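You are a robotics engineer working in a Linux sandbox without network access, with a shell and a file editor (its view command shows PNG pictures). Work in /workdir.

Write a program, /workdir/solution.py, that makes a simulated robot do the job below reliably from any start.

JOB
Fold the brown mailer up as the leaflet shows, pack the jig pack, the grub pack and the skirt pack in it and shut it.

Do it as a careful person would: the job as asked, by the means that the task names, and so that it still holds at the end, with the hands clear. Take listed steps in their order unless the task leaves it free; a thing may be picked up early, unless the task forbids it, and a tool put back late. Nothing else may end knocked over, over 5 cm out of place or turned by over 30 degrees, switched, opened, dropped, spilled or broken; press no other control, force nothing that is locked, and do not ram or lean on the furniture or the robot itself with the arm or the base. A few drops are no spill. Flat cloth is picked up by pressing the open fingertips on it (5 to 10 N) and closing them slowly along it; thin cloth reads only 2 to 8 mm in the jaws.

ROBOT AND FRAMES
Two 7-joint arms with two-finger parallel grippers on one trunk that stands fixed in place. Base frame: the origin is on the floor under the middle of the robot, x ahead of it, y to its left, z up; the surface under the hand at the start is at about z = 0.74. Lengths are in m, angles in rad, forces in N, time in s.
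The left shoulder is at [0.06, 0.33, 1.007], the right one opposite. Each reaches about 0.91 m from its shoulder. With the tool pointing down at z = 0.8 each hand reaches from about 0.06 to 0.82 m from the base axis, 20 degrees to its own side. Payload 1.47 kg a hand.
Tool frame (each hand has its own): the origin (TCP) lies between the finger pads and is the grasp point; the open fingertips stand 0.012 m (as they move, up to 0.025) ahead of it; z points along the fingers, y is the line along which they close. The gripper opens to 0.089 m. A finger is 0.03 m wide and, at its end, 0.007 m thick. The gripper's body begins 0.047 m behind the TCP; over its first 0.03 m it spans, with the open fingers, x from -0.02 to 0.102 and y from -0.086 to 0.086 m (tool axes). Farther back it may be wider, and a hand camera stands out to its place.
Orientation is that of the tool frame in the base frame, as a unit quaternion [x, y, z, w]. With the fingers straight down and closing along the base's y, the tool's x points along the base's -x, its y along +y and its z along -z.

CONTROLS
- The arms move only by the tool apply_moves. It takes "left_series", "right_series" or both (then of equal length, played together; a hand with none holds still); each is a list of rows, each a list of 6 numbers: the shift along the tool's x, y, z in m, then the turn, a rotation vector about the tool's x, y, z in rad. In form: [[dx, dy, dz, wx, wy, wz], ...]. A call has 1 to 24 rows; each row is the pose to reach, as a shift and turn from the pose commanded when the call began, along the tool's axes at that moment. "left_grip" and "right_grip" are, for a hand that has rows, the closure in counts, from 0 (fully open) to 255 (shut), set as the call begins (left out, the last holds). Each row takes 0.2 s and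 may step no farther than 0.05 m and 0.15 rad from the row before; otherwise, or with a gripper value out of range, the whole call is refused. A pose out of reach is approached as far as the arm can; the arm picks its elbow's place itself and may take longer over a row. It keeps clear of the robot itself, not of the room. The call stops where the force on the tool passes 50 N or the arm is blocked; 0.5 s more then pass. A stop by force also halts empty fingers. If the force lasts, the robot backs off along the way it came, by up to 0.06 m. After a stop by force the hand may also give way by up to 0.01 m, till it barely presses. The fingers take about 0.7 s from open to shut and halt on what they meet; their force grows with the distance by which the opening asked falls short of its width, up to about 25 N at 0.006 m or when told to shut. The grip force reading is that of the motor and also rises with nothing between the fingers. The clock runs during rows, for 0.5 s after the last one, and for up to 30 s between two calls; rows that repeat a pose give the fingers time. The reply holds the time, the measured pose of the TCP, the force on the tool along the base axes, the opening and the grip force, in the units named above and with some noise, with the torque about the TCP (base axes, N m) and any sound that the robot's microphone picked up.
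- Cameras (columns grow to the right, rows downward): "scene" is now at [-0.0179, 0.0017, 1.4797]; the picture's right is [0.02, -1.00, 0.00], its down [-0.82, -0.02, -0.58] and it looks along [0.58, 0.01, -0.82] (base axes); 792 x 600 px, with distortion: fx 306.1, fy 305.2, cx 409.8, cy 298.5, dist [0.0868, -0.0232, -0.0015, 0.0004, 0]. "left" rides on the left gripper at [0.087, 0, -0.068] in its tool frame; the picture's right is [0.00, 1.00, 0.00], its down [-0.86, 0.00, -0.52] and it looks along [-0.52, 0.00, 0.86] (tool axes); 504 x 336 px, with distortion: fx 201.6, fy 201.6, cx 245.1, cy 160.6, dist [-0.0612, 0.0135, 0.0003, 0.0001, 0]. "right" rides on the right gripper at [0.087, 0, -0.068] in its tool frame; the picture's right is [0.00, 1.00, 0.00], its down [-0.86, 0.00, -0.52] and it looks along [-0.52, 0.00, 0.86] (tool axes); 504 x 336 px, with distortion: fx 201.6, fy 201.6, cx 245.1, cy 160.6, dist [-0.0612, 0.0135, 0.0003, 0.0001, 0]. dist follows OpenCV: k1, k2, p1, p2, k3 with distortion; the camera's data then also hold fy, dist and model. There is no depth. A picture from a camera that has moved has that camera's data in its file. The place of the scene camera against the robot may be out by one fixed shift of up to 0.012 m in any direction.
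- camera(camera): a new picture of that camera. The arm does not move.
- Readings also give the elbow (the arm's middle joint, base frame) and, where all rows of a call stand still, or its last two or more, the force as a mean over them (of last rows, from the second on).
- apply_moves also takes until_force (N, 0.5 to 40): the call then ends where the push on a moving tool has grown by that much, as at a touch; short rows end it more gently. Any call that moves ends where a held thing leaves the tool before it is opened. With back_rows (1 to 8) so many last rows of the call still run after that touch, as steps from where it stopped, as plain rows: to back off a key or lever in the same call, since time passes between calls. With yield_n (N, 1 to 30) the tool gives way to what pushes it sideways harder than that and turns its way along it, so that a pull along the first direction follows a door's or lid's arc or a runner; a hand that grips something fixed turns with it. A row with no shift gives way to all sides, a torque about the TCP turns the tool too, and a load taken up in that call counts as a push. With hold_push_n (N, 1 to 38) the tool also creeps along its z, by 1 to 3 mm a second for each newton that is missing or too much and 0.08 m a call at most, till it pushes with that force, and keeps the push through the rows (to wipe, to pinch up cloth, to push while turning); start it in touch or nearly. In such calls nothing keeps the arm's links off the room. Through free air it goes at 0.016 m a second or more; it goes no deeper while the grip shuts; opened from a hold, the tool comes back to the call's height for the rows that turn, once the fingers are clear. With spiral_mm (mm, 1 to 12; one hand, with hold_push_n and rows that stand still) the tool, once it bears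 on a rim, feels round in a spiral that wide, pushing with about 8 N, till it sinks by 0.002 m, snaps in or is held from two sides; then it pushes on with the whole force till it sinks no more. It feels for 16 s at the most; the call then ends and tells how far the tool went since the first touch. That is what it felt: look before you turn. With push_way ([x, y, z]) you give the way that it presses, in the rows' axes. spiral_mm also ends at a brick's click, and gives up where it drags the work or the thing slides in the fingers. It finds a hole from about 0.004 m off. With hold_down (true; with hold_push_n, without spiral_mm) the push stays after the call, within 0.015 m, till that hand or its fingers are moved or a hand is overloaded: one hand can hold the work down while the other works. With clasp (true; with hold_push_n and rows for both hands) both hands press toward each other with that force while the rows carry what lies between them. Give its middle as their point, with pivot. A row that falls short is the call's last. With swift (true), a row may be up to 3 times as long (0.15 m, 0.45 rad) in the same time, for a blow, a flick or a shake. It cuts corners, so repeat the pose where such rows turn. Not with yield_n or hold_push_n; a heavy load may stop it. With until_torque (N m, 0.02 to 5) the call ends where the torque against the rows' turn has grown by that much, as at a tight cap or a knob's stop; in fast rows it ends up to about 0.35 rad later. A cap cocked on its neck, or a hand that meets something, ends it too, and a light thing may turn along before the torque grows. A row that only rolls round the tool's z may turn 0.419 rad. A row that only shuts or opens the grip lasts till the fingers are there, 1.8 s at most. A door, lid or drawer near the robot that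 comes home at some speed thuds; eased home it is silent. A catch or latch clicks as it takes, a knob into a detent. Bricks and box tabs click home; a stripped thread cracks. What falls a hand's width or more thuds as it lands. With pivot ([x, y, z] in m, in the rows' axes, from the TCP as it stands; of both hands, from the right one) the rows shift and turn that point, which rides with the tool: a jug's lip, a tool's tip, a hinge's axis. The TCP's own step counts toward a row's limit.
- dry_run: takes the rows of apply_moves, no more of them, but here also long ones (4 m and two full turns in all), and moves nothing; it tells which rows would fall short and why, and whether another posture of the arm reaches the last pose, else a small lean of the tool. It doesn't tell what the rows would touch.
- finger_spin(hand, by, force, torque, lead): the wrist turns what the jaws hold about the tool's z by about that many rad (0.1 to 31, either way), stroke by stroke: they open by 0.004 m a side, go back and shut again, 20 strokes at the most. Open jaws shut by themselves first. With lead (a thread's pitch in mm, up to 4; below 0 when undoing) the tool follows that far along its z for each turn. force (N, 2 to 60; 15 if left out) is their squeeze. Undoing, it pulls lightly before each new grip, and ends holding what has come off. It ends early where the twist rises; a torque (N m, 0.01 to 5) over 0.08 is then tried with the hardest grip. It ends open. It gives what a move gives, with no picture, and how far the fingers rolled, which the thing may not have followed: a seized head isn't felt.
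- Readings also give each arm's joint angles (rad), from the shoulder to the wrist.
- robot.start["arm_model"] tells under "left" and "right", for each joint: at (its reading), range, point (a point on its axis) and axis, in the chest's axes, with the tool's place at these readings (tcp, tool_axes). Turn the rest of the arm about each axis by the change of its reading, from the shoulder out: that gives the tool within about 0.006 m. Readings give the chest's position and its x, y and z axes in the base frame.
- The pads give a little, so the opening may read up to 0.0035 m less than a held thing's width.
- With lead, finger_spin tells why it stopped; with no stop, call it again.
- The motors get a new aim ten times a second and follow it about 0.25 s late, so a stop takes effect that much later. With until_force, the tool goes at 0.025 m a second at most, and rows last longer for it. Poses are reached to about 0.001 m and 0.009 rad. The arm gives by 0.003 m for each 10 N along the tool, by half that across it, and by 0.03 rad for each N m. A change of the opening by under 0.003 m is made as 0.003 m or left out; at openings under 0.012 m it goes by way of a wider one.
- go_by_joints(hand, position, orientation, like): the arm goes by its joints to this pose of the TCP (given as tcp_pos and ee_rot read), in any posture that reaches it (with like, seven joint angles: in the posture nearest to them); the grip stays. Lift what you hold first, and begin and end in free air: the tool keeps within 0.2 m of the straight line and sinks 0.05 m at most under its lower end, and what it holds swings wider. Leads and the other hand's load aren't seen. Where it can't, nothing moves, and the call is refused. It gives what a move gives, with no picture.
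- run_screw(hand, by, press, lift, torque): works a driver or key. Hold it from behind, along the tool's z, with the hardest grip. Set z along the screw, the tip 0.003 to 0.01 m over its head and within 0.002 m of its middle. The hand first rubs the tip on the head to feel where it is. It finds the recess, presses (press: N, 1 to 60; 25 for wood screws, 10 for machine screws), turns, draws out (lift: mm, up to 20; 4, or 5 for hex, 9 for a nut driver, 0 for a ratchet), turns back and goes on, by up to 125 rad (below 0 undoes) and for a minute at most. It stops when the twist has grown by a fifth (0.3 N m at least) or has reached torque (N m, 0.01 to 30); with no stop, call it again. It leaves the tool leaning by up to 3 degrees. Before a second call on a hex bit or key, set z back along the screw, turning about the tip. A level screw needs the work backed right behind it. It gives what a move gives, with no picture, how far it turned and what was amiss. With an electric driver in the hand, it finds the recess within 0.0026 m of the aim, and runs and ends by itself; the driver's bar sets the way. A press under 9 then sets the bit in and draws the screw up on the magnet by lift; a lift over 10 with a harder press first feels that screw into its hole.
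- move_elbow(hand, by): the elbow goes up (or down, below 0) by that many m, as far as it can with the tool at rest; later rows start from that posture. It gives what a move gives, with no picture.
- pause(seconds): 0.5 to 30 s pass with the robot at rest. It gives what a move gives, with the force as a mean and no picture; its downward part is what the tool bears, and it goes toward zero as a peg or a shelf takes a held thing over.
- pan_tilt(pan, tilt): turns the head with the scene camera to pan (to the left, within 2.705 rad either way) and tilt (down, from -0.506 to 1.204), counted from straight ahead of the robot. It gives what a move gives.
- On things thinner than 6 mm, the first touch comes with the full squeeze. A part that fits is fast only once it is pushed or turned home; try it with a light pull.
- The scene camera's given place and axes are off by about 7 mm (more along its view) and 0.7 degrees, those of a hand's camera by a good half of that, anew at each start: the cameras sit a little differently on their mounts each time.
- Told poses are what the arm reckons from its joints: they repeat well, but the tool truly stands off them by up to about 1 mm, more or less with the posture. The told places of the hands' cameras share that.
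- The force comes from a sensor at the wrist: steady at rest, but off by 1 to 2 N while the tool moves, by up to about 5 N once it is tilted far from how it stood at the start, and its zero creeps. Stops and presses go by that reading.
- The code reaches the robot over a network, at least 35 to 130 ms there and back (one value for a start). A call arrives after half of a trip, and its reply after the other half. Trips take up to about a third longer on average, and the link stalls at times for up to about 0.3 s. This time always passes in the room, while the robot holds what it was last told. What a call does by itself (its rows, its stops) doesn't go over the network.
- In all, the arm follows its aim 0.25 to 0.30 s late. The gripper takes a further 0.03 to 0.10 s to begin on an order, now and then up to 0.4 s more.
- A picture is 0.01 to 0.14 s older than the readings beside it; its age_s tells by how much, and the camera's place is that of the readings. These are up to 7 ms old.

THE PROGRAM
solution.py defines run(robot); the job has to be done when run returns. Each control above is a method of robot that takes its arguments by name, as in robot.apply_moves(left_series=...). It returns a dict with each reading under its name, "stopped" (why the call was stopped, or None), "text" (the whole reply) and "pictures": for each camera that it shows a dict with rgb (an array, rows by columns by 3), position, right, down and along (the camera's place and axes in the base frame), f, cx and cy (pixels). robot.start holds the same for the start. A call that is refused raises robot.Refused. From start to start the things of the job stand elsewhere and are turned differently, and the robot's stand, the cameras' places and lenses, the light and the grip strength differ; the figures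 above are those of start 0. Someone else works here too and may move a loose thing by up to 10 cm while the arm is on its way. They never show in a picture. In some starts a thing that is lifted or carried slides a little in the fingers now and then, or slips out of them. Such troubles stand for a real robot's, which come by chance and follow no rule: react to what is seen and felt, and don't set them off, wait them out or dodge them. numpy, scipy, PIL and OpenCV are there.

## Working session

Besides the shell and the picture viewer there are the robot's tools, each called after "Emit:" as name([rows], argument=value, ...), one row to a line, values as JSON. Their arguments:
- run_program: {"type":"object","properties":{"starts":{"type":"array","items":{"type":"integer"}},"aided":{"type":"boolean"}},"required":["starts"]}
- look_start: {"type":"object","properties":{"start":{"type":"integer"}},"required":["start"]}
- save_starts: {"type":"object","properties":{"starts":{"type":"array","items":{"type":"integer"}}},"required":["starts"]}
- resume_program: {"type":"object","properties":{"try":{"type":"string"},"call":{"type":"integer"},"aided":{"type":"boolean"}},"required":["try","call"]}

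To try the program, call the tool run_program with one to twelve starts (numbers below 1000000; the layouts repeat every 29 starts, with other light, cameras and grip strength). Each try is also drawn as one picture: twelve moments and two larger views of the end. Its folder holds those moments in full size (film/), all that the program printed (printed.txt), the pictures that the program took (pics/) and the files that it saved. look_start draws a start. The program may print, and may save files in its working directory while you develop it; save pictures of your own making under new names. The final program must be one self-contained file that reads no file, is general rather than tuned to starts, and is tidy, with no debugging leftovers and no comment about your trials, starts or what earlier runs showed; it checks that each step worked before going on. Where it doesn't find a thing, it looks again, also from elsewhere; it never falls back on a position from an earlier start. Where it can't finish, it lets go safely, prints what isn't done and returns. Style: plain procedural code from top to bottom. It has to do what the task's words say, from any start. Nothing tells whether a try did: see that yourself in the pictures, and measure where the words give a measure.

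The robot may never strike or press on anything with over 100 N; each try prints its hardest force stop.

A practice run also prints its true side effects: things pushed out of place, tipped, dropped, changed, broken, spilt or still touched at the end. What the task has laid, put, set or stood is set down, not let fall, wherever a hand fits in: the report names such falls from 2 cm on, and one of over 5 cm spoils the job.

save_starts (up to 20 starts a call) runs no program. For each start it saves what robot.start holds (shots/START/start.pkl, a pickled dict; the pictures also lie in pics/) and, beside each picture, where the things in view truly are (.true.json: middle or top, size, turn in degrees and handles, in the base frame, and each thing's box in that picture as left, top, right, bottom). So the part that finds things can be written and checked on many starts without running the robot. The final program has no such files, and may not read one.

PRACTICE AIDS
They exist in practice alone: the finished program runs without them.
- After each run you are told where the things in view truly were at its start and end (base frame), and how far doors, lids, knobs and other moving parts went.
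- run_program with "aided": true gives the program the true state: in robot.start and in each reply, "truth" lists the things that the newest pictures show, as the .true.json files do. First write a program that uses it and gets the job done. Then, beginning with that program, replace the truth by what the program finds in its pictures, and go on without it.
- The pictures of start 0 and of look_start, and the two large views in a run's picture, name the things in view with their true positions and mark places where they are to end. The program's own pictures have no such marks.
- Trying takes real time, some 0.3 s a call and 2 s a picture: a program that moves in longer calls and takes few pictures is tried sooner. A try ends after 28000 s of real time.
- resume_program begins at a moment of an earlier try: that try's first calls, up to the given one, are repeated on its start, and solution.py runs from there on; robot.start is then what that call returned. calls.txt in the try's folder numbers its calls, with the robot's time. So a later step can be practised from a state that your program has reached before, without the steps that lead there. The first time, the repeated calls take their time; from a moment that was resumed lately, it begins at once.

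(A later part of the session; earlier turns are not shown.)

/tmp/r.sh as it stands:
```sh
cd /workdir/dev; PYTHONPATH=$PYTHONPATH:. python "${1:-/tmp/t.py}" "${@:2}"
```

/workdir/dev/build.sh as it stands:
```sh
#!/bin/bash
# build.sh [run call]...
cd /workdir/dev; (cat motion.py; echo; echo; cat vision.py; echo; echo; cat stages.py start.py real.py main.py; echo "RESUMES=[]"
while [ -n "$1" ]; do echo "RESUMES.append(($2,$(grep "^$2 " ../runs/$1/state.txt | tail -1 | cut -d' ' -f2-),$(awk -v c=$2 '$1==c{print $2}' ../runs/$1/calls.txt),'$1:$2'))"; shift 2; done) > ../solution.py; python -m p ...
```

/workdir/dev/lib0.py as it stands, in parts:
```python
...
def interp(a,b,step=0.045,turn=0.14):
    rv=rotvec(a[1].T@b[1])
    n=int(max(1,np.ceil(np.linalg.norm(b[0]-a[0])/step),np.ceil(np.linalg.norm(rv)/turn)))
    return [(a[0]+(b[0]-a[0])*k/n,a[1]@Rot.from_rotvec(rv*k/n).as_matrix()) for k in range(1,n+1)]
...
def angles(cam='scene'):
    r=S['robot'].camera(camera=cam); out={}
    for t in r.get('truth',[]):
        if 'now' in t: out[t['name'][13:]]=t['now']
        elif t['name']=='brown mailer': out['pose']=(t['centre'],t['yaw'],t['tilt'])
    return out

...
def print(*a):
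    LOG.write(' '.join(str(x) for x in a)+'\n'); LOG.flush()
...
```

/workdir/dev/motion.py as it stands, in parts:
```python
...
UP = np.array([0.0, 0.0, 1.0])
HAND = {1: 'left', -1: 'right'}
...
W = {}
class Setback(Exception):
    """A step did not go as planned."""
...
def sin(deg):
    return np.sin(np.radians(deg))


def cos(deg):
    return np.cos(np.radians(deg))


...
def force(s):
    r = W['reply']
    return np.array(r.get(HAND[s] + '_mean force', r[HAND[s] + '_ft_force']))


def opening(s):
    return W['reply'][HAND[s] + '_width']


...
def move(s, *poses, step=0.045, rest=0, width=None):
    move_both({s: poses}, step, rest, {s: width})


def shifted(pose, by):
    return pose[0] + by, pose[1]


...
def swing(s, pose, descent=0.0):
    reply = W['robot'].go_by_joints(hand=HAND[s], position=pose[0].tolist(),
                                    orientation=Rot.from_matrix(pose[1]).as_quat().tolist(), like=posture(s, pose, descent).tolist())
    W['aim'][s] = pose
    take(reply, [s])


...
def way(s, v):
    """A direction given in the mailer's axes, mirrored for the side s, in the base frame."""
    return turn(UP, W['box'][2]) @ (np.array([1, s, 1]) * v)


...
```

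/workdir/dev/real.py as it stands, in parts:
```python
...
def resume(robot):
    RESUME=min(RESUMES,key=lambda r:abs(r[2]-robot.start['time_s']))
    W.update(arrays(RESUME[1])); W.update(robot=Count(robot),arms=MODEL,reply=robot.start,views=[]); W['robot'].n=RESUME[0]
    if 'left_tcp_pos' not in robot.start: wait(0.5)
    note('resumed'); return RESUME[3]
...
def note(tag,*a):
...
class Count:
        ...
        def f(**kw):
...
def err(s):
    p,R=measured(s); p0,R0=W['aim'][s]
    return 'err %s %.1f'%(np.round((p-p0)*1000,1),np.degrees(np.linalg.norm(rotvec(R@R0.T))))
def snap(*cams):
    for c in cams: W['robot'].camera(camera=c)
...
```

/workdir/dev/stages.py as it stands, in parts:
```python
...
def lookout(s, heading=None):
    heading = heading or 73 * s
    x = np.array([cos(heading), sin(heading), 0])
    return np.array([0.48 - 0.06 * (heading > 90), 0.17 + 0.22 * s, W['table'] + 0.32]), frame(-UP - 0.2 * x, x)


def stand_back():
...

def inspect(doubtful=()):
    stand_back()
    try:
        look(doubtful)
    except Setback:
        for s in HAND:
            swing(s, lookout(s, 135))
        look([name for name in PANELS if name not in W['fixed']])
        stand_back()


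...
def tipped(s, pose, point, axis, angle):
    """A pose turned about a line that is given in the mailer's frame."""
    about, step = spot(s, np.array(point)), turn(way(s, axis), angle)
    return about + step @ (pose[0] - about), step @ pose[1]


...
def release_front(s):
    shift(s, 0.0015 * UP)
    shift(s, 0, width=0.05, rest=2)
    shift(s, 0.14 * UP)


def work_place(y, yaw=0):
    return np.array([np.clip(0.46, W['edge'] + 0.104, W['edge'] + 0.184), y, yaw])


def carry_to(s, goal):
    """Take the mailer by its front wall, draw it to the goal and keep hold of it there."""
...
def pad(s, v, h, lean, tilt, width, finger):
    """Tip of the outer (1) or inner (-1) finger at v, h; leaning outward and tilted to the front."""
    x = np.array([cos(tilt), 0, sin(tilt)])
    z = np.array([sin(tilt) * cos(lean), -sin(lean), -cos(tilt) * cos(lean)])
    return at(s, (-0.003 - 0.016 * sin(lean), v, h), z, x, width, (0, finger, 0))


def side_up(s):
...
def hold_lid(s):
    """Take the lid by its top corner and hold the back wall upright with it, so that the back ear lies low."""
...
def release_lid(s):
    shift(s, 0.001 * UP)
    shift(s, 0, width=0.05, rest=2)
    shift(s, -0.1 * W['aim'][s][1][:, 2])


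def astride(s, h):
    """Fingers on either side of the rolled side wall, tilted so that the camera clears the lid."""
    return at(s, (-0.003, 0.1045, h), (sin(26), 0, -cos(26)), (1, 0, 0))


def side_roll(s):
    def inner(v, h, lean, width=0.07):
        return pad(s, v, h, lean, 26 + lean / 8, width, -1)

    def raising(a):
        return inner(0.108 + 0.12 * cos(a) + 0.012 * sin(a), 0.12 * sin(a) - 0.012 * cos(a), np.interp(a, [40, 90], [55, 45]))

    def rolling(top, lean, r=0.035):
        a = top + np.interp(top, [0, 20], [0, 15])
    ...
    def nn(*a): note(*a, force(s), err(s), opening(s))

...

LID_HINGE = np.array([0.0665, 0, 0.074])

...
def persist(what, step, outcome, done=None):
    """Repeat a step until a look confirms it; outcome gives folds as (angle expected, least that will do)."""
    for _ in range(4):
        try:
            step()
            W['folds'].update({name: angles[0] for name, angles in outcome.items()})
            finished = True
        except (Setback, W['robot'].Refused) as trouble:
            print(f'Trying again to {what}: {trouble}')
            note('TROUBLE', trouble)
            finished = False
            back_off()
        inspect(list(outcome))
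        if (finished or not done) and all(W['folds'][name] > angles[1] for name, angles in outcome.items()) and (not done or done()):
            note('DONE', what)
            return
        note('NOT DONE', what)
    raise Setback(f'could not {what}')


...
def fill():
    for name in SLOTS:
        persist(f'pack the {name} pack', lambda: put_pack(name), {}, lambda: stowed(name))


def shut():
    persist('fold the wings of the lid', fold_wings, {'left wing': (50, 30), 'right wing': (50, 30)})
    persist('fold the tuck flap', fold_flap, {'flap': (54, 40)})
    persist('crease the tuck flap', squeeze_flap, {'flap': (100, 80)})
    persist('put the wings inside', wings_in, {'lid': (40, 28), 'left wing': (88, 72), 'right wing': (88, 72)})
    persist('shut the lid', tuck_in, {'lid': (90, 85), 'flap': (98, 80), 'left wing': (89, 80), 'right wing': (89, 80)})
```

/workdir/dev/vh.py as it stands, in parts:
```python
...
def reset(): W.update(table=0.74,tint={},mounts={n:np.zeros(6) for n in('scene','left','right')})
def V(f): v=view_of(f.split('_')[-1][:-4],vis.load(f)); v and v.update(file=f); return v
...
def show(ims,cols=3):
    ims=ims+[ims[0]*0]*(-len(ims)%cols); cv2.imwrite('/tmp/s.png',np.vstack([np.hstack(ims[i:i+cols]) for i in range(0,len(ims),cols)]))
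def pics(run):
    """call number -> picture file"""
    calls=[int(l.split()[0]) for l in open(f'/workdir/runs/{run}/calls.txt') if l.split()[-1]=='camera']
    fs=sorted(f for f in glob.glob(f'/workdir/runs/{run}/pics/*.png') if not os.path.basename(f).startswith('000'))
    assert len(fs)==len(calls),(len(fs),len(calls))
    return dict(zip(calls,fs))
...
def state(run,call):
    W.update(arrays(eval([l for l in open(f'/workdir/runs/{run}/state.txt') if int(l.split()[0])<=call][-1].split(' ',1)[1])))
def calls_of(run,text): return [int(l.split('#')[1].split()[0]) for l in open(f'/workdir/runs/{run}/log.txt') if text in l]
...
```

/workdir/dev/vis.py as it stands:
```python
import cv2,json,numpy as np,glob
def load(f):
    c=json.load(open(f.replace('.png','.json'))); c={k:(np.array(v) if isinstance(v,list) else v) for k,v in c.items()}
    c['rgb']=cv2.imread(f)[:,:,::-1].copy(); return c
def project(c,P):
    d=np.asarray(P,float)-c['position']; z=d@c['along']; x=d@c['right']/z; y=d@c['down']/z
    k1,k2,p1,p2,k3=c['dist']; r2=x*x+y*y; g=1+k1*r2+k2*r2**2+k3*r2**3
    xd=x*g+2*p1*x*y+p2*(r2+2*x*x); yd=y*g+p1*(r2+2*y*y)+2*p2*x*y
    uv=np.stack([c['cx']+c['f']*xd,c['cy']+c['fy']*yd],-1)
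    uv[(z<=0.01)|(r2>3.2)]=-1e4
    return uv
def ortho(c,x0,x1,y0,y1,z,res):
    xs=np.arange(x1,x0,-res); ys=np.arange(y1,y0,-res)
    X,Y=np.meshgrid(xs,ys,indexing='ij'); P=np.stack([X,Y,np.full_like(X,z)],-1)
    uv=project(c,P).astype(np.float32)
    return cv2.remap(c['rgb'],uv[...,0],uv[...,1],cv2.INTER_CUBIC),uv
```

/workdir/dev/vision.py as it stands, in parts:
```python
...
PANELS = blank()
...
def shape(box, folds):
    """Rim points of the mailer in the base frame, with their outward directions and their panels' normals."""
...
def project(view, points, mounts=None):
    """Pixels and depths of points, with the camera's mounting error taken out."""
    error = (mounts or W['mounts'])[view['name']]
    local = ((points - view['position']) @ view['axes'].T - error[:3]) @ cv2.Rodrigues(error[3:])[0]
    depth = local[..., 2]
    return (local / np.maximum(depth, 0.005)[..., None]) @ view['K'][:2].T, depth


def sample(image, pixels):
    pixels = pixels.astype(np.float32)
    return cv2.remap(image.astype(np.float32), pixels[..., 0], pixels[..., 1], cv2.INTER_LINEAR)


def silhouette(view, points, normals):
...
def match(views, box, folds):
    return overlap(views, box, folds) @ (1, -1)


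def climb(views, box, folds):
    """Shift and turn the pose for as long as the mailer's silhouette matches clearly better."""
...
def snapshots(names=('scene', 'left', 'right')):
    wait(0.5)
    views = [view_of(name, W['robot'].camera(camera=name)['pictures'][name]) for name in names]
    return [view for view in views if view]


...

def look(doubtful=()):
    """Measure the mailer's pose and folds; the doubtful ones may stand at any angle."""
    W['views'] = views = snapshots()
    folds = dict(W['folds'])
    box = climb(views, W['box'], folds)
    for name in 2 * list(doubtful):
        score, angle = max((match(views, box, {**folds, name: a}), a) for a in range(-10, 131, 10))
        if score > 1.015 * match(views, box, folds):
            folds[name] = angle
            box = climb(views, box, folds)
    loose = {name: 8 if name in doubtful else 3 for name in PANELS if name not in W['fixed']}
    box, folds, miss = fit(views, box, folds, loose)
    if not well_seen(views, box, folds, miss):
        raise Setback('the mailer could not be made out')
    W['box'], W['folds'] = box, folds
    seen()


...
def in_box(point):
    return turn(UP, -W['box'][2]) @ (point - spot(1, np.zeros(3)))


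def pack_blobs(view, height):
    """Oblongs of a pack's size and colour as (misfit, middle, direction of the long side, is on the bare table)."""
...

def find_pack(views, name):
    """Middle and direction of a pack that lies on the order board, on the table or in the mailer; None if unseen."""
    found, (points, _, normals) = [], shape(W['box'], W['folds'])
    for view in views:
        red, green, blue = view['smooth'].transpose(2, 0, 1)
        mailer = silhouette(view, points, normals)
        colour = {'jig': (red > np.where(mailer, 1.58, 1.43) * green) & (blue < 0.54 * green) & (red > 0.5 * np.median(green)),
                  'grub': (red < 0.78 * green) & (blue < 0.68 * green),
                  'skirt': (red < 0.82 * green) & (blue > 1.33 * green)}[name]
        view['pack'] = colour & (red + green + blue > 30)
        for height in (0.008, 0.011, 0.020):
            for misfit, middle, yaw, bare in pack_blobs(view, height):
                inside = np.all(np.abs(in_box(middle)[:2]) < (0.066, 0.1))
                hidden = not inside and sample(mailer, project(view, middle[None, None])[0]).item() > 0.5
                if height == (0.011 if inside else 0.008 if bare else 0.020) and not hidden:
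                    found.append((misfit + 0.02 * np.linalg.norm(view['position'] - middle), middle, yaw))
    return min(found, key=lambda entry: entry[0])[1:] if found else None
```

```bash
cd /workdir/dev; cp stages.py /tmp/stages_c10a.py; python - <<'EOF'
import re
s=open('stages.py').read()
a=s.index("def side_roll(s):"); b=s.index("LID_HINGE = ")
new='''def inner(s, v, h, lean, width=0.07):
    return pad(s, v, h, lean, 26 + lean / 8, width, -1)


def roll_over(s):
    """Stand the side wall up and bend its upper part inward."""
    def raising(a):
        return inner(s, 0.108 + 0.12 * cos(a) + 0.012 * sin(a), 0.12 * sin(a) - 0.012 * cos(a), np.interp(a, [40, 90], [55, 45]))

    def rolling(top, lean, r=0.035):
        a = top + np.interp(top, [0, 20], [0, 15])
        v = 0.108 - 0.007 * sin(top) - r * sin(a) + 0.0015 * cos(a) + 0.004 * max(0, cos(a))
        return inner(s, v, 0.0745 + 0.007 * cos(top) + r * cos(a) + 0.005 * sin(a), lean)

    move(s, shifted(raising(36), way(s, (0, 0.035, 0.06))), width=0.07)
    move(s, shifted(raising(36), way(s, (0, 0.035, 0))), *[raising(a) for a in np.linspace(36, 90, 7)], rest=2)
    nn(s, 'wall up')
    move(s, rolling(0, 45), rolling(20, 58), rolling(40, 50), rolling(56, 42), rolling(75, 30), rolling(90, 22), step=0.008, rest=2)
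    nn(s, 'over')


def stand_again(s):
    """Stand a side wall up whose upper part is already bent inward."""
    def outer(v, h, lean=40, width=0.088):
        return pad(s, v, h, lean, 26 + lean / 8, width, 1)

    move(s, outer(0.2, 0.12), width=0.088)
    move(s, outer(0.2, 0.04), outer(0.14, 0.04), outer(0.111, 0.052), step=0.015, rest=2)
    nn(s, 'wall up again')
    move(s, outer(0.111, 0.052, 28, 0.058), width=0.058, rest=2)


def roll_down(s):
    """Bend the inner wall down between the fingers till it lies against the outer one."""
    for a, lean, r in ((30, 12, 0.036), (45, 4, 0.038), (60, 0, 0.042), (68, 0, 0.054)):
        v, h = 0.101 - (r + 0.007) * cos(a) - 0.0015 * sin(a), 0.0745 - r * sin(a) + 0.005 * cos(a)
        w = (0.1105 - v) / cos(lean) + 0.002
        move(s, inner(s, v, h, lean, w), width=w, step=0.006, rest=2)
        nn(s, 'down', a)
    for w, h in ((0.027, 0.027), (0.019, 0.03)):
        move(s, inner(s, 0.112 - w, h, 0, w), width=w, rest=2)
        nn(s, 'in', w)
    for h in (0.033, 0.037, 0.027, 0.037, 0.027, 0.037):
        move(s, astride(s, h), width=0, step=0.002, rest=3)
        nn(s, 'squeeze')
        if opening(s) < 0.012:
            break
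    if opening(s) > 0.014:
        raise Setback('the inner wall has not gone down')
    move(s, astride(s, 0.028), step=0.004)


def press_home(s):
    """Press the doubled wall down; True once its two tabs have clicked into the floor."""
    move(s, W['aim'][s], width=0.0105, rest=3)
    nn(s, 'closed')
    zero = force(s)
    for h in (0.018, 0.014, 0.010):
        if W['heard'].count('click') < 2 and (force(s) - zero)[2] < 14 or h == 0.018:
            move(s, astride(s, h), step=0.004, rest=2)
            nn(s, 'press')
    move(s, astride(s, 0.025), step=0.004, rest=2)
    return W['heard'].count('click') > 1


def rock(s):
    """Work a jammed inner wall loose under a light push, and take a new grip on it."""
    move(s, astride(s, 0.028), width=0, rest=3)
    for lean in (0, 2, 4, 0, -2, -4, 0):
        move(s, tipped(s, astride(s, 0.018), (0, 0.1045, 0.075), (s, 0, 0), lean), step=0.004, rest=2)
        nn(s, 'rock', lean)
    move(s, astride(s, 0.028), step=0.004, rest=2)
    move(s, astride(s, 0.028), width=0.03, rest=2)
    move(s, astride(s, 0.021), step=0.004, rest=2)
    move(s, astride(s, 0.021), width=0, rest=3)


def side_wall(s):
    first = 'back' not in W['fixed']
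    bent = W['folds'][HAND[s] + ' top'] + W['folds'][HAND[s] + ' inner'] > 60
    carry_to(-s, work_place(0.23, 28) if first else work_place(0.15))
    if W['folds'][HAND[s] + ' wall'] < 28:
        side_up(s)
        W['folds'][HAND[s] + ' wall'] = 39
    if first:
        move(s, shifted(W['aim'][s], 0.1 * UP), lookout(s), width=0.088)
        swing(s, lookout(s))
        release_front(-s)
        hold_lid(-s)
    W['heard'] = ''
    if bent:
        stand_again(s)
    else:
        roll_over(s)
    roll_down(s)
    for _ in range(3):
        if press_home(s):
            break
        rock(s)
    move(s, astride(s, 0.025), width=0.03, rest=2)
    nn(s, 'opened')
    move(s, shifted(astride(s, 0.13), way(s, (-0.04, 0, 0))))
    if first:
        release_lid(-s)
    else:
        release_front(-s)


'''
s=s[:a]+new+s[b:]
s=s.replace('''def inspect(doubtful=()):
    stand_back()
    try:
        look(doubtful)
    except Setback:
        for s in HAND:
            swing(s, lookout(s, 135))
        look([name for name in PANELS if name not in W['fixed']])
        stand_back()
''','''def inspect(doubtful=None):
    stand_back()
    try:
        look(doubtful)
    except Setback:
        for s in HAND:
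            swing(s, lookout(s, 135))
        look({name: angle for name, angle in W['folds'].items() if name not in W['fixed']} | (doubtful or {}))
        stand_back()
''')
s=s.replace('''    for _ in range(4):
        try:
            step()
            W['folds'].update({name: angles[0] for name, angles in outcome.items()})
''','''    expected = {name: angles[0] for name, angles in outcome.items()}
    for _ in range(4):
        try:
            step()
            W['folds'].update(expected)
''').replace("inspect(list(outcome))","inspect(expected)")
open('stages.py','w').write(s)
v=open('vision.py').read()
v=v.replace('''def look(doubtful=()):
    """Measure the mailer's pose and folds; the doubtful ones may stand at any angle."""
    W['views'] = views = snapshots()
    folds = dict(W['folds'])
    box = climb(views, W['box'], folds)
''','''def look(doubtful=None):
    """Measure the mailer's pose and folds; the doubtful ones (name: angle hoped for) may stand at any angle."""
    W['views'] = views = snapshots()
    doubtful = doubtful or {}
    guesses = [(climb(views, W['box'], folds), folds) for folds in (dict(W['folds']), W['folds'] | doubtful)]
    box, folds = max(guesses, key=lambda guess: match(views, *guess))
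''')
open('vision.py','w').write(v)
r=open('real.py').read()
r=r.replace("def snap(*cams):","def nn(s,*a): note(*a, force(s), err(s), opening(s))\ndef snap(*cams):")
open('real.py','w').write(r)
EOF
cat > main.py <<'EOF'
def main(robot):
    which=resume(robot)
    look(); fill(); shut()
EOF
python --version; ./build.sh 049_start0 292; grep -n "nn(" h.py sim.py | head; cat h.py | head -70
```

```text
Python 3.13.15
import sys,os,pickle,time; sys.path.insert(0,'/workdir/dev')
import sim, numpy as np
np.set_printoptions(precision=4,suppress=True,linewidth=220)
MODEL=pickle.load(open('/workdir/shots/1/start.pkl','rb'))['arm_model']
G={}
for f in ('motion','vision','stages','start'): exec(compile(open('/workdir/dev/%s.py'%f).read(),f,'exec'),G)
globals().update({k:v for k,v in G.items() if not k.startswith('__')})
QUIET=set(os.environ.get('Q','hold,table,edge').split(','))
def short(n): return ''.join(w[0] for w in n.split()).upper() if n not in('lid',) else 'lid'
LAST={}
def note(tag,*a):
    if tag in QUIET: return
    r=W['robot']; t=r.truth(); ch=[]
    for x in t:
        if 'now' in x:
            n=x['name'][13:]
            if abs(x['now']-LAST.get(n,0))>1.9: ch.append('%s=%.0f'%(short(n),x['now'])); LAST[n]=x['now']
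    for x in t[1:4]:
        pose=(*np.round(np.array(x['centre'])-[*t[0]['centre'][:2],0.74],3).tolist(),round(x['yaw']),round(x['tilt']))
        if abs(pose[1])<0.15 and abs(pose[0])<0.1 and pose!=LAST.get(x['name']): ch.append(x['name'][:3]+str(pose)); LAST[x['name']]=pose
    b=t[0]; pose=(round(b['centre'][0],3),round(b['centre'][1],3),round(b['yaw']+90,1),b['tilt'])
    if pose!=LAST.get('pose'): ch.append(str(pose)); LAST['pose']=pose
    touched=r.touched()
    if os.environ.get('V') or touched or BAD or tag.isupper() or tag=='seen':
        print('%5.1f'%r.d.time,tag,*[np.round(x,1) if isinstance(x,np.ndarray) and np.abs(x).max()>0.3 else x for x in a],' '.join(ch) if os.environ.get('V') else '','||',touched,*['IK:'+k for k in sorted(BAD)],flush=True); BAD.clear()
G['note']=note
NAMES={'front':'front wall','back':'back wall','lid':'lid','flap':'tuck flap'}
for h_ in('left','right'): NAMES.update({h_+' front ear':h_+' front ear',h_+' back ear':h_+' back ear',h_+' wing':h_+' lid wing',h_+' wall':h_+' outer wall',h_+' top':h_+' wall top',h_+' inner':h_+' inner wall'})
def seen():
    t=W['robot'].truth(); b=t[0]; T={x['name'][13:]:x['now'] for x in t if 'now' in x}
    e=W['box']-[b['centre'][0],b['centre'][1],b['yaw']+90]
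    note('seen',np.round(e*[1000,1000,1],1).tolist(),' '.join('%s %.0f/%.0f'%(short(v),W['folds'][k],T[v]) for k,v in NAMES.items() if abs(W['folds'][k]-T[v])>4))
G['seen']=seen
BAD=set(); Q={}
def check(h,p,R,like=None):
    s=1 if h=='left' else -1; rg=np.array(MODEL[h]['range'])
    if like is not None:
        q=np.array(like); e=np.linalg.norm(arm_pose(s,q)[0]-p)
        if s in Q:
            P=[arm_pose(s,Q[s][0]+(q-Q[s][0])*k/8) for k in range(9)]; y=min(x[2][3,1] for x in P)
            if s==-1 and y<-0.33: BAD.add('swing elbow%.3f'%y)
            dev=max(np.linalg.norm(x[0]-(P[0][0]+(P[-1][0]-P[0][0])*k/8)) for k,x in enumerate(P))
            if dev>0.06: BAD.add('swing dev%.2f'%dev)
    elif s not in Q: q=posture(s,(p,R)); e=0
    elif np.linalg.norm(p-Q[s][1])<0.01 and np.abs(R-Q[s][2]).max()<0.05: return
    else: q,e=solve(s,(p,R),Q[s][0].copy())
    Q[s]=(q,p,R); mg=np.minimum(q-rg[:,0],rg[:,1]-q); y=arm_pose(s,q)[2][3,1]
    if s==-1 and y<-0.33: BAD.add('right elbow%.2f'%y)
    if e>1e-3: BAD.add('%s reach'%h); del Q[s]
    elif q[3]<0.75: BAD.add('%s far'%h)
    for i in np.where(mg<0.15)[0]: BAD.add('%s j%d%s'%(h,i+1,'!' if mg[i]<0 else ''))
def sync():
    b=W['robot'].truth()[0]; W['box']=np.array([b['centre'][0],b['centre'][1],b['yaw']+90])
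def start(state=None,box=(0.46,0.19,-90),front=0.296,board=(0.446,-0.263,-42),**kw):
    if state: box,front,board,blob,w=pickle.load(open('/tmp/s2_%s.pkl'%state,'rb'))
    r=sim.Robot(dict(box=box,board=board,front=front),model=MODEL,**kw); r.check=check; r.args=(box,front,board)
    begin(r)
    if state: r.load(blob); W.update(w); W['reply']=r.reply()
    return r
def keep(state): pickle.dump((*W['robot'].args,W['robot'].save(),{k:v for k,v in W.items() if k!='robot'}),open('/tmp/s2_%s.pkl'%state,'wb'))
def err(s):
    p,R=measured(s); p0,R0=W['aim'][s]
    return 'err mm %s'%(np.round((p-p0)*1000,1))
G['err']=err
def keeping(tag):
    old=G['persist']
    def persist(what,*a,**k):
        keep(tag+'_'+what.replace(' ','_')); old(what,*a,**k)
    G['persist']=persist
```

Emit:
resume_program(try="049_start0", call=292, aided=true)

```text
start 0: the program ran to its end; ended at 536 s after 48 calls; force stops 0; side effects: none; picture: runs/054_start0/film.png
truly, at the start (base frame, m): brown mailer middle [0.48, 0.195, 0.741], turned -107.0 degrees; jig pack middle [0.478, -0.304, 0.76], turned -36.0 degrees; brown mailer inside top [0.484, 0.194, 0.743], turned -107.0 degrees; grub pack middle [0.521, -0.237, 0.76], turned -33.0 degrees; skirt pack middle [0.565, -0.17, 0.76], turned -30.0 degrees; order board middle [0.521, -0.237, 0.746], turned -33.0 degrees; brown mailer right inner wall middle [0.414, -0.019, 0.741], turned to 0.0 degrees (shut 90.0, open 0.0); brown mailer right wall top middle [0.426, 0.018, 0.741], turned to 0.0 degrees (shut 90.0, open 0.0); brown mailer front wall middle [0.382, 0.225, 0.741], turned to 0.0 degrees (shut 90.0, open 0.0); brown mailer right outer wall middle [0.438, 0.056, 0.741], turned to 0.0 degrees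 (shut 90.0, open 0.0); brown mailer right back ear middle [0.538, 0.036, 0.741], turned to 0.0 degrees (shut 90.0, open 0.0); brown mailer right front ear middle [0.343, 0.096, 0.741], turned to -0.0 degrees (shut 90.0, open 0.0); brown mailer left front ear middle [0.422, 0.354, 0.741], turned to -0.0 degrees (shut 90.0, open 0.0); brown mailer back wall middle [0.579, 0.165, 0.741], turned to -0.0 degrees (shut 90.0, open 0.0); brown mailer left outer wall middle [0.522, 0.334, 0.741], turned to 0.0 degrees (shut 90.0, open 0.0); brown mailer right lid wing middle [0.64, 0.016, 0.741], turned to 0.0 degrees (shut 90.0, open 0.0)
truly, at the end (base frame, m): brown mailer middle [0.458, 0.149, 0.741], turned -90.0 degrees; jig pack middle [0.466, 0.207, 0.751], turned 0.0 degrees; brown mailer inside top [0.462, 0.149, 0.743], turned -90.0 degrees; grub pack middle [0.521, -0.237, 0.76], turned -33.0 degrees; skirt pack middle [0.565, -0.17, 0.76], turned -30.0 degrees; brown mailer right lid wing middle [0.524, 0.025, 0.88], turned to 1.0 degrees (shut 90.0, open 0.0); brown mailer left lid wing middle [0.523, 0.274, 0.88], turned to -0.1 degrees (shut 90.0, open 0.0); brown mailer tuck flap middle [0.524, 0.149, 0.977], turned to -0.1 degrees (shut 90.0, open 0.0); brown mailer right wall top middle [0.459, 0.044, 0.815], turned to 81.6 degrees (shut 90.0, open 0.0); brown mailer lid middle [0.524, 0.149, 0.879], turned to 0.2 degrees (shut 90.0, open 0.0); brown mailer left wall top middle [0.457, 0.254, 0.815], turned to 81.2 degrees (shut 90.0, open 0.0); brown mailer right outer wall middle [0.459, 0.041, 0.778], turned to 89.7 degrees (shut 90.0, open 0.0); brown mailer right inner wall middle [0.459, 0.048, 0.779], turned to 97.7 degrees (shut 90.0, open 0.0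); brown mailer left outer wall middle [0.457, 0.258, 0.778], turned to 89.7 degrees (shut 90.0, open 0.0); brown mailer left inner wall middle [0.457, 0.25, 0.78], turned to 98.2 degrees (shut 90.0, open 0.0); brown mailer back wall middle [0.524, 0.149, 0.778], turned to 90.1 degrees (shut 90.0, open 0.0)
truly, parts that move: brown mailer right inner wall turns from 90 (shut) to 0 (open) degrees: 0 at the start, 0 to 97.7 on the way, 97.7 at the end; brown mailer right wall top turns from 90 (shut) to 0 (open) degrees: 0 at the start, 0 to 81.6 on the way, 81.6 at the end; brown mailer front wall turns from 90 (shut) to 0 (open) degrees: 0 at the start, 0 to 90.1 on the way, 90.1 at the end; brown mailer right outer wall turns from 90 (shut) to 0 (open) degrees: 0 at the start, 0 to 89.7 on the way, 89.7 at the end; brown mailer right back ear turns from 90 (shut) to 0 (open) degrees: 0 at the start, 0 to 0 on the way, 0 at the end; brown mailer right front ear turns from 90 (shut) to 0 (open) degrees: -0 at the start, -0 to 89.6 on the way, 89.6 at the end; brown mailer left front ear turns from 90 (shut) to 0 (open) degrees: -0 at the start, -0 to 89.6 on the way, 89.6 at the end; brown mailer back wall turns from 90 (shut) to 0 (open) degrees: -0 at the start, -0 to 90.1 on the way, 90.1 at the end
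```

```bash
cd /workdir/runs; cat 054_start0/log.txt | cut -c1-250; cat 054_start0/printed.txt
```

```text
464.7 #292 resumed elbowL[0.08 0.33 1.3 ] elbowR[ 0.12 -0.3   1.3 ]
465.8 #296 fit 694 595 0.006 bro(0.458,0.149,0.741,0,0) jig(0.478,-0.304,0.76,-36,0) gru(0.521,-0.237,0.76,-33,0) ski(0.565,-0.17,0.76,-30,0) RLW=1 RWT=82 LWT=81 ROW=90 RIW=98 LOW=90 LIW=98 LBE=90
465.8 #296 seen [1.9, 0.3, 0.1] LBE 80/90 LWT 71/81 
473.1 #300 pack seen [ 0.4781 -0.3039  0.76  ] 143.6 ord(0.521,-0.237,0.746,-33,0) BW=90
476.1 #303 pack seen [ 0.4789 -0.3042  0.76  ] 144.2 
480.0 #305 pack gripped 0.0464 [-0.44 -0.27  0.41] 
486.2 #308 pack over 0.0464 [-0.4 -0.4 -0.1] jig(-0.021,0.026,0.154,0,16) FW=90
487.4 #312 unmoved [0. 0. 0.] 
491.4 #313 pack down 0.0464 [-0.31 -0.45 -0.34] jig(0.009,0.056,0.018,0,16) elbowR[ 0.29 -0.22  1.16]
499.0 #318 packs {'jig': None, 'grub': ([0.058, -0.385, 0.02], 146), 'skirt': None} jig(0.008,0.058,0.011,0,0) RFE=90 elbowR[ 0.16 -0.29  1.28]
512.3 #327 fit 694 605 0.006 
512.3 #327 seen [1.8, 0.3, 0.0] LWT 68/81 
512.3 #327 NOT DONE pack the jig pack 
521.1 #331 packs {'jig': None, 'grub': ([0.064, -0.389, 0.02], 146), 'skirt': None} 
535.6 #340 fit 706 609 0.007 LFE=90
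535.6 #340 seen [1.9, 0.4, 0.0] LFE 80/90 LWT 66/81 
535.6 #340 NOT DONE pack the jig pack 
real 117 s
```

```bash
cd /workdir/runs; ls 054_start0/pics | tail -32 | tr '\n' ' '; tail -50 054_start0/calls.txt | tr '\n' ';'
```

```text
339_left.json 339_left.png 340_right.json 340_right.png 343_scene.json 343_scene.png 344_right.json 344_right.png 347_right.json 347_right.png 354_scene.json 354_scene.png 355_left.json 355_left.png 356_right.json 356_right.png 362_right.json 362_right.png 369_scene.json 369_scene.png 370_left.json 370_left.png 371_right.json 371_right.png 375_right.json 375_right.png 382_scene.json 382_scene.png 383_left.json 383_left.png 384_right.json 384_right.png 291 462.8 s camera;292 464.7 s camera;293 465.8 s pause;294 465.9 s camera;295 466.1 s camera;296 466.2 s camera;297 471.9 s go_by_joints;298 473.1 s pause;299 473.2 s camera;300 473.3 s camera;301 475.0 s go_by_joints;302 476.1 s pause;303 476.2 s camera;304 478.1 s apply_moves;305 480.0 s apply_moves;306 481.9 s apply_moves;307 483.9 s go_by_joints;308 486.2 s apply_moves;309 487.4 s pause;310 487.5 s camera;311 487.7 s camera;312 487.8 s camera;313 491.4 s apply_moves;314 492.8 s apply_moves;315 495.0 s apply_moves;316 497.9 s apply_moves;317 499.0 s pause;318 499.1 s camera;319 501.4 s apply_moves;320 506.8 s apply_moves;321 508.3 s apply_moves;322 509.2 s go_by_joints;323 511.1 s go_by_joints;324 512.3 s pause;325 512.4 s camera;326 512.6 s camera;327 512.7 s camera;328 518.0 s go_by_joints;329 520.0 s apply_moves;330 521.1 s pause;331 521.3 s camera;332 523.5 s apply_moves;333 529.0 s apply_moves;334 530.7 s apply_moves;335 531.5 s go_by_joints;336 534.5 s go_by_joints;337 535.6 s pause;338 535.7 s camera;339 535.9 s camera;340 536.0 s camera;
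```

```bash
cd /workdir/runs/054_start0/pics; python -c "
import cv2,numpy as np
a=[cv2.imread(f) for f in ('362_right.png','356_right.png')]
cv2.imwrite('/tmp/s.png',cv2.resize(np.hstack(a),None,fx=1.5,fy=1.5))"
```

```text
(no output)
```

View /tmp/s.png

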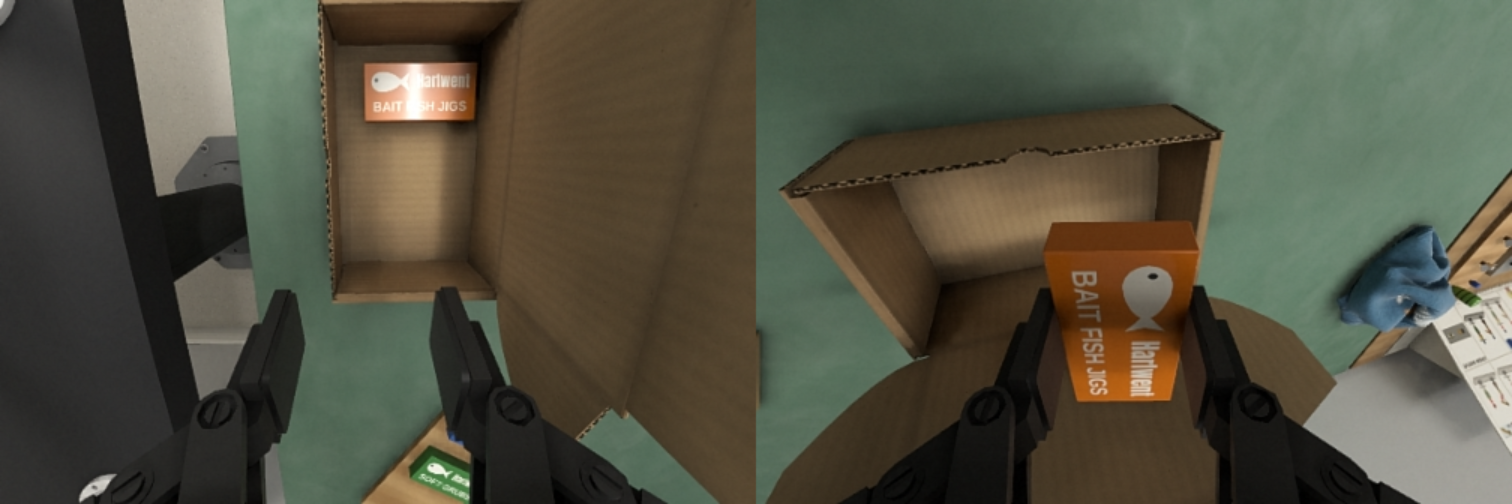

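```bash
cd /workdir/dev; cat > /tmp/t.py <<'EOF'
from vh import *
reset(); state('054_start0',318)
v=V('/workdir/runs/054_start0/pics/362_right.png')
s=v['smooth']
for r in (44,63,78):
    print(r,[tuple(s[r,c].round().astype(int).tolist()) for c in range(238,324,6)])
print([tuple(s[r,275].round().astype(int).tolist()) for r in range(10,200,12)])
print([tuple(s[r,308].round().astype(int).tolist()) for r in range(10,200,12)])
print(v['position'],in_box(v['position']), W['tint'])
find_pack([v],'jig')
cv2.imwrite('/tmp/s.png',cv2.resize(v['pack'].astype(np.uint8)*255,None,fx=2,fy=2))
EOF
/tmp/r.sh; ls /workdir/runs/*/pics/*_right.png | wc -l; grep -l "pack seen" /workdir/runs/*/log.txt
```

```text
44 [(75, 63, 49), (160, 108, 79), (167, 115, 90), (181, 138, 115), (194, 149, 128), (214, 172, 156), (248, 232, 227), (246, 228, 222), (211, 169, 153), (196, 149, 127), (178, 128, 104), (152, 106, 85), (107, 73, 57), (68, 39, 20), (11, 7, 4)]
63 [(81, 68, 53), (176, 120, 88), (198, 136, 103), (220, 156, 124), (234, 177, 150), (245, 203, 183), (252, 253, 253), (252, 244, 236), (244, 196, 173), (234, 174, 145), (214, 151, 117), (167, 108, 77), (133, 77, 41), (111, 60, 19), (35, 28, 19)]
78 [(99, 84, 64), (164, 113, 81), (195, 135, 102), (211, 151, 117), (215, 161, 132), (214, 177, 153), (213, 198, 191), (209, 191, 177), (198, 155, 130), (188, 136, 106), (160, 108, 75), (119, 71, 42), (94, 51, 19), (63, 38, 17), (56, 44, 30)]
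[(76, 54, 34), (50, 35, 22), (69, 58, 45), (251, 243, 240), (252, 254, 255), (252, 256, 263), (97, 78, 59), (154, 130, 98), (168, 142, 106), (166, 141, 106), (162, 138, 103), (156, 131, 98), (145, 122, 93), (125, 104, 79), (87, 67, 46), (96, 73, 49)]
[(72, 51, 32), (27, 17, 8), (21, 15, 9), (124, 89, 73), (134, 84, 58), (156, 117, 88), (34, 25, 16), (84, 69, 52), (92, 76, 57), (88, 73, 54), (84, 69, 51), (75, 60, 44), (65, 53, 38), (54, 44, 32), (59, 45, 30), (78, 60, 40)]
[0.4204 0.154  1.0424] [-0.0395  0.0048  0.3024] {'left': array([1.0307, 1.    , 0.9395]), 'right': array([1.0155, 1.    , 0.9683]), 'scene': array([1.069 , 1.    , 0.9219])}
581
/workdir/runs/048_start5/log.txt
/workdir/runs/049_start0/log.txt
/workdir/runs/049_start11/log.txt
/workdir/runs/049_start14/log.txt
/workdir/runs/049_start15/log.txt
/workdir/runs/049_start18/log.txt
/workdir/runs/049_start5/log.txt
/workdir/runs/051_start0/log.txt
/workdir/runs/054_start0/log.txt
```

```bash
cd /workdir/dev; cat > /tmp/t.py <<'EOF'
from vh import *
ims=[]
for run in ('048_start5','049_start0','049_start11','049_start14','049_start15','049_start18','049_start5','049_start9'):
    P=pics(run); c=calls_of(run,'pack seen')
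    if not c: continue
    k=max(x for x in P if x<=c[min(1,len(c)-1)] and P[x].endswith('right.png'))
    im=cv2.imread(P[k]); cv2.putText(im,run,(5,20),0,0.6,(255,255,255),2); ims.append(im)
show(ims,4)
EOF
/tmp/r.sh
```

```text
(no output)
```

View /tmp/s.png

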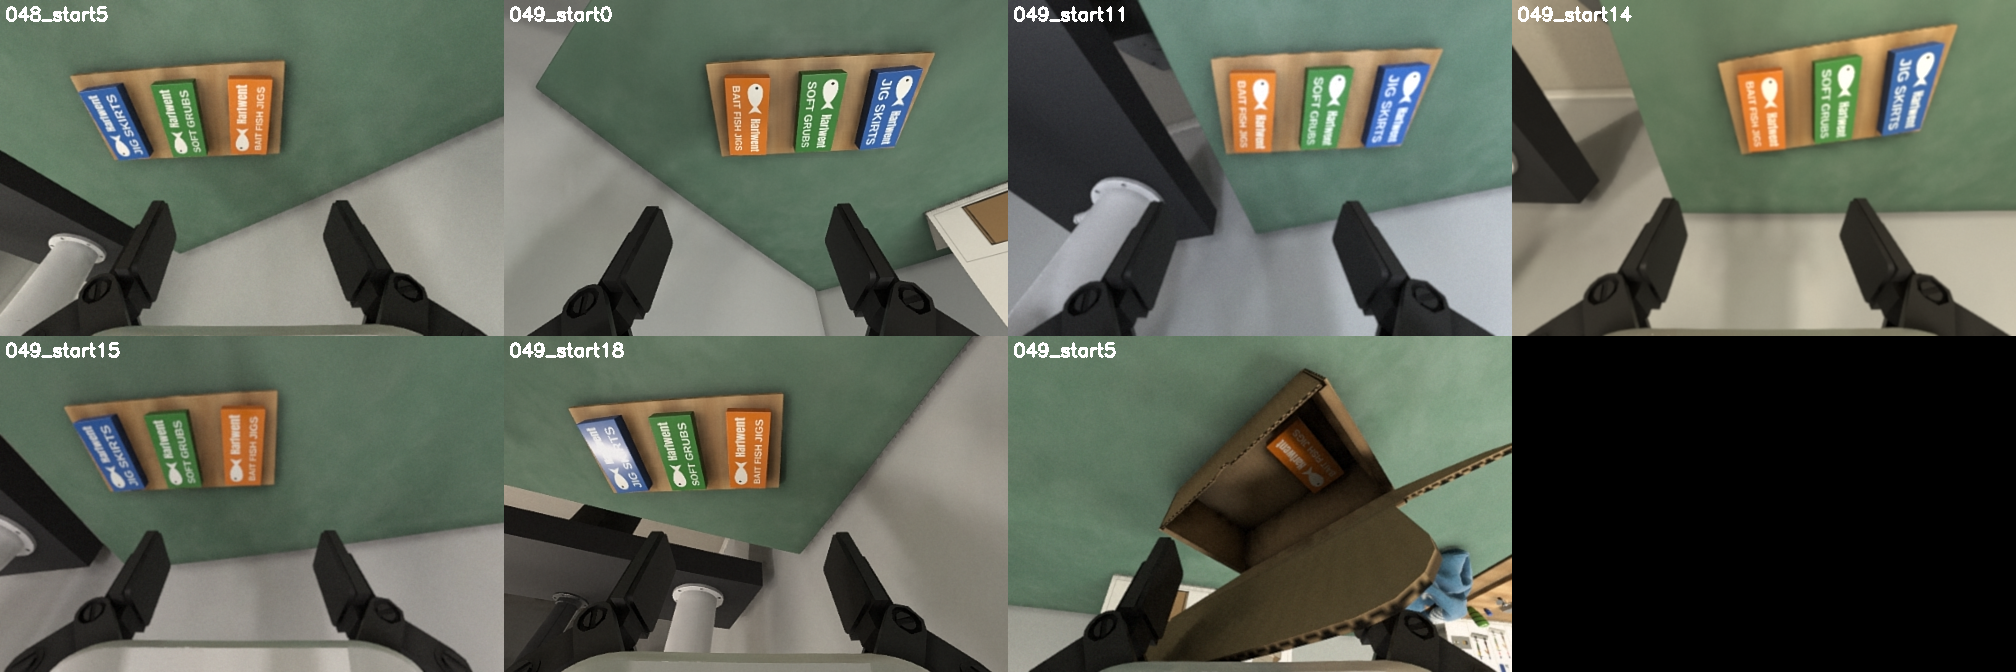

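```bash
cd /workdir/dev; cat > /tmp/t.py <<'EOF'
from vh import *
reset(); run='049_start18'; P=pics(run); c=calls_of(run,'pack seen'); k=max(x for x in P if x<=c[1] and P[x].endswith('right.png')); print(P[k]); state(run,c[1])
v=V(P[k]); s=v['smooth']
raw=cv2.imread(P[k])
for r in (90,105,120,135,148): print(r,[tuple(s[r,c].round().astype(int).tolist()) for c in range(62,150,8)])
for r in (82,100,140): print(r,[tuple(s[r,c].round().astype(int).tolist()) for c in range(140,290,8)])
print(find_pack([v],'skirt'))
EOF
/tmp/r.sh
```

```text
Traceback (most recent call last):
  File "/tmp/t.py", line 2, in <module>
    reset(); run='049_start18'; P=pics(run); c=calls_of(run,'pack seen'); k=max(x for x in P if x<=c[1] and P[x].endswith('right.png')); print(P[k]); state(run,c[1])
                                                                            ~~~^^^^^^^^^^^^^^^^^^^^^^^^^^^^^^^^^^^^^^^^^^^^^^^^^^^^^^^^
  File "/tmp/t.py", line 2, in <genexpr>
    reset(); run='049_start18'; P=pics(run); c=calls_of(run,'pack seen'); k=max(x for x in P if x<=c[1] and P[x].endswith('right.png')); print(P[k]); state(run,c[1])
                                                                                                   ~^^^
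IndexError: list index out of range
```

```bash
cd /workdir/dev; sed -i 's/c\[1\]/c[-1]/g' /tmp/t.py; /tmp/r.sh; grep -A12 "DONE fold the left side" ../runs/049_start18/log.txt | cut -c1-200
```

```text
/workdir/runs/049_start18/pics/349_right.png
90 [(85, 105, 91), (125, 141, 182), (203, 215, 234), (137, 151, 185), (144, 160, 195), (183, 196, 219), (66, 81, 112), (28, 27, 32), (93, 74, 51), (142, 118, 88), (143, 124, 91)]
105 [(93, 113, 99), (90, 109, 95), (201, 206, 218), (224, 232, 246), (213, 221, 238), (197, 206, 228), (180, 191, 217), (60, 70, 94), (36, 32, 33), (98, 79, 57), (144, 120, 91)]
120 [(94, 115, 100), (97, 117, 103), (93, 112, 99), (160, 160, 161), (212, 220, 237), (227, 235, 247), (226, 234, 247), (223, 232, 246), (53, 63, 85), (46, 40, 35), (99, 80, 59)]
135 [(94, 117, 101), (93, 114, 99), (95, 116, 101), (90, 111, 96), (122, 120, 107), (138, 152, 186), (176, 188, 207), (116, 135, 178), (128, 148, 185), (31, 43, 68), (61, 51, 42)]
148 [(95, 117, 102), (97, 120, 104), (94, 116, 101), (95, 117, 101), (91, 113, 98), (141, 132, 113), (184, 197, 215), (222, 226, 225), (106, 131, 175), (142, 167, 207), (24, 32, 49)]
82 [(139, 125, 92), (76, 128, 72), (72, 125, 68), (68, 124, 65), (66, 123, 64), (64, 121, 61), (36, 44, 21), (101, 81, 60), (131, 103, 74), (141, 114, 83), (144, 109, 73), (196, 113, 43), (224, 194, 165), (195, 109, 34), (195, 118, 53), (191, 110, 42), (84, 58, 35), (113, 93, 69), (55, 67, 59)]
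100 [(144, 120, 90), (113, 125, 84), (82, 127, 79), (139, 166, 136), (67, 122, 64), (145, 177, 149), (65, 116, 61), (70, 58, 42), (108, 85, 62), (132, 105, 75), (132, 104, 74), (194, 109, 36), (218, 209, 197), (192, 108, 35), (205, 159, 121), (190, 109, 44), (70, 54, 38), (96, 82, 63), (56, 69, 60)]
140 [(23, 28, 39), (91, 73, 51), (140, 115, 85), (70, 117, 59), (219, 221, 217), (101, 140, 99), (115, 150, 113), (58, 111, 54), (64, 51, 36), (100, 76, 52), (126, 99, 69), (173, 98, 36), (202, 200, 193), (170, 108, 58), (195, 156, 123), (167, 97, 45), (77, 60, 42), (44, 40, 28), (57, 73, 61)]
None
477.4 #314 DONE fold the left side wall 
482.1 #317 pack seen [ 0.4789 -0.3229  0.76  ] 18.4 elbowR[ 0.12 -0.33  1.3 ]
485.6 #319 pack gripped 0.0461 [ 0.52 -0.08  0.3 ] jig(0.48,-0.322,0.76,18,0)
492.2 #322 pack over 0.0461 [ 0.8 -0.8 -0.2] jig(-0.023,0.025,0.155,0,16)
493.3 #326 unmoved [0. 0. 0.] 
497.1 #327 pack down 0.0461 [ 0.87 -0.38 -0.54] jig(0.006,0.055,0.019,0,16) elbowR[ 0.29 -0.22  1.16]
501.6 #331 pack None jig(0.006,0.058,0.011,0,0)
515.5 #340 fit 699 575 0.003 elbowR[ 0.12 -0.3   1.3 ]
515.5 #340 seen [0.7, -0.9, 0.1]  
515.5 #340 NOT DONE pack the jig pack 
531.9 #356 TROUBLE the jig pack was not found elbowR[ 0.18 -0.17  1.23]
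542.0 #364 fit 705 582 0.003 elbowR[ 0.12 -0.3   1.3 ]
542.0 #364 seen [0.7, -1.0, 0.1]  
```

```bash
cd /workdir/dev; cp vision.py /tmp/vision_c10a.py; python - <<'EOF'
v=open('vision.py').read()
a=v.index("def find_pack(views, name):")
v=v[:a]+'''def pack_colour(view, name, mailer):
    """Pixels that have the pack's own colour, or its hue under a lamp's glare."""
    red, green, blue = view['smooth'].transpose(2, 0, 1)
    level = np.median(green[view['table'] | view['card']])
    r, g, b = ((layer / level) ** 2.2 for layer in (red, green, blue))
    if name == 'jig':
        plain = (red > np.where(mailer, 1.58, 1.43) * green) & (blue < 0.54 * green) & (red > 0.5 * np.median(green))
        glared = (r - b > 0.7) & (np.abs(g - b - 0.22 * (r - b)) < 0.1 * (r - b))
    elif name == 'grub':
        plain = (red < 0.78 * green) & (blue < 0.68 * green)
        glared = (g - r > 0.5) & (g - b > 0.9 * (g - r)) & (r > 1)
    else:
        plain = (red < 0.82 * green) & (blue > 1.33 * green)
        glared = (b - r > 0.7) & (g - r < 0.55 * (b - r))
    return (plain | glared) & (red + green + blue > 30)


def find_pack(views, name):
    """Middle and direction of a pack that lies on the order board, on the table or in the mailer; None if unseen."""
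    found, (points, _, normals) = [], shape(W['box'], W['folds'])
    for view in views:
        mailer = silhouette(view, points, normals)
        view['pack'] = pack_colour(view, name, mailer)
        for height in (0.008, 0.011, 0.020):
            for misfit, middle, yaw, bare in pack_blobs(view, height):
                inside = np.all(np.abs(in_box(middle)[:2]) < (0.066, 0.1))
                hidden = not inside and sample(mailer, project(view, middle[None, None])[0]).item() > 0.5
                if height == (0.011 if inside else 0.008 if bare else 0.020) and not hidden:
                    found.append((misfit + 0.02 * np.linalg.norm(view['position'] - middle), middle, yaw))
    W['dbg']=[(round(f[0],3)) for f in found]
    return min(found, key=lambda entry: entry[0])[1:] if found else None
'''
open('vision.py','w').write(v)
EOF
cat > /tmp/t.py <<'EOF'
from vh import *
import re
ims=[]
def truth_of(run):
    t=open(f'/workdir/runs/{run}/log.txt').read()
    return {n:np.array(eval(re.search(n[:3]+r'(\([^)]*\))',t).group(1))) for n in('jig','grub','skirt')}
def test(run,f,c,draw=False):
    state(run,c); v=V(f); T=truth_of(run); out=[]; m=np.zeros(v['rgb'].shape,np.uint8)
    for i,n in enumerate(('skirt','grub','jig')):
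        r=find_pack([v],n); m[...,i]=v['pack']*255
        out.append('%s %s'%(n[0],None if r is None else (np.round((r[0]-T[n][:3])*1000)[:2].astype(int).tolist() if abs(in_box(r[0])[1])>0.11 else in_box(r[0]).round(3).tolist(),round((r[1]-T[n][3]+90)%180-90),W['dbg'])))
    print(run,f[-13:],*out)
    if draw: ims.append(cv2.resize(m,(504,336)))
reset()
test('054_start0','/workdir/runs/054_start0/pics/362_right.png',318,True)
for run in ('048_start5','049_start0','049_start11','049_start14','049_start15','049_start18','049_start5'):
    P=pics(run); c=calls_of(run,'pack seen')
    for cc in c[:2]:
        k=max(x for x in P if x<=cc and P[x].endswith('right.png')); test(run,P[k],cc,cc==c[min(1,len(c)-1)])
show(ims,4)
EOF
/tmp/r.sh
```

```text
054_start0 362_right.png s None g ([-3, 0], -1, [np.float64(0.022)]) j ([0.01, 0.06, 0.011], 36, [np.float64(0.014)])
048_start5 331_right.png s ([-3, -3], 1, [np.float64(0.018)]) g ([-2, -2], 0, [np.float64(0.014)]) j ([2, -2], 0, [np.float64(0.015)])
049_start0 331_right.png s ([5, 2], 0, [np.float64(0.017)]) g ([4, 0], 0, [np.float64(0.013)]) j ([1, 0], -1, [np.float64(0.014)])
049_start11 397_right.png s ([3, -2], 1, [np.float64(0.018)]) g ([1, -2], 0, [np.float64(0.014)]) j ([0, 0], -1, [np.float64(0.015)])
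049_start14 349_right.png s ([5, -2], 0, [np.float64(0.019)]) g ([3, -2], 0, [np.float64(0.014)]) j ([1, -2], 1, [np.float64(0.014)])
049_start14 366_right.png s ([4, -2], 0, [np.float64(0.018)]) g ([3, -2], 0, [np.float64(0.014)]) j ([1, -2], 0, [np.float64(0.014)])
049_start15 348_right.png s ([-2, -2], 0, [np.float64(0.017)]) g ([-1, -2], 0, [np.float64(0.014)]) j ([1, -1], 0, [np.float64(0.016)])
049_start18 349_right.png s ([-3, 1], 0, [np.float64(0.017)]) g ([-3, -1], 1, [np.float64(0.013)]) j ([0, -3], 0, [np.float64(0.014)])
049_start5 331_right.png s ([-3, -3], 1, [np.float64(0.019)]) g ([-2, -2], 0, [np.float64(0.013)]) j ([2, -2], 0, [np.float64(0.015)])
049_start5 357_right.png s None g None j None
```

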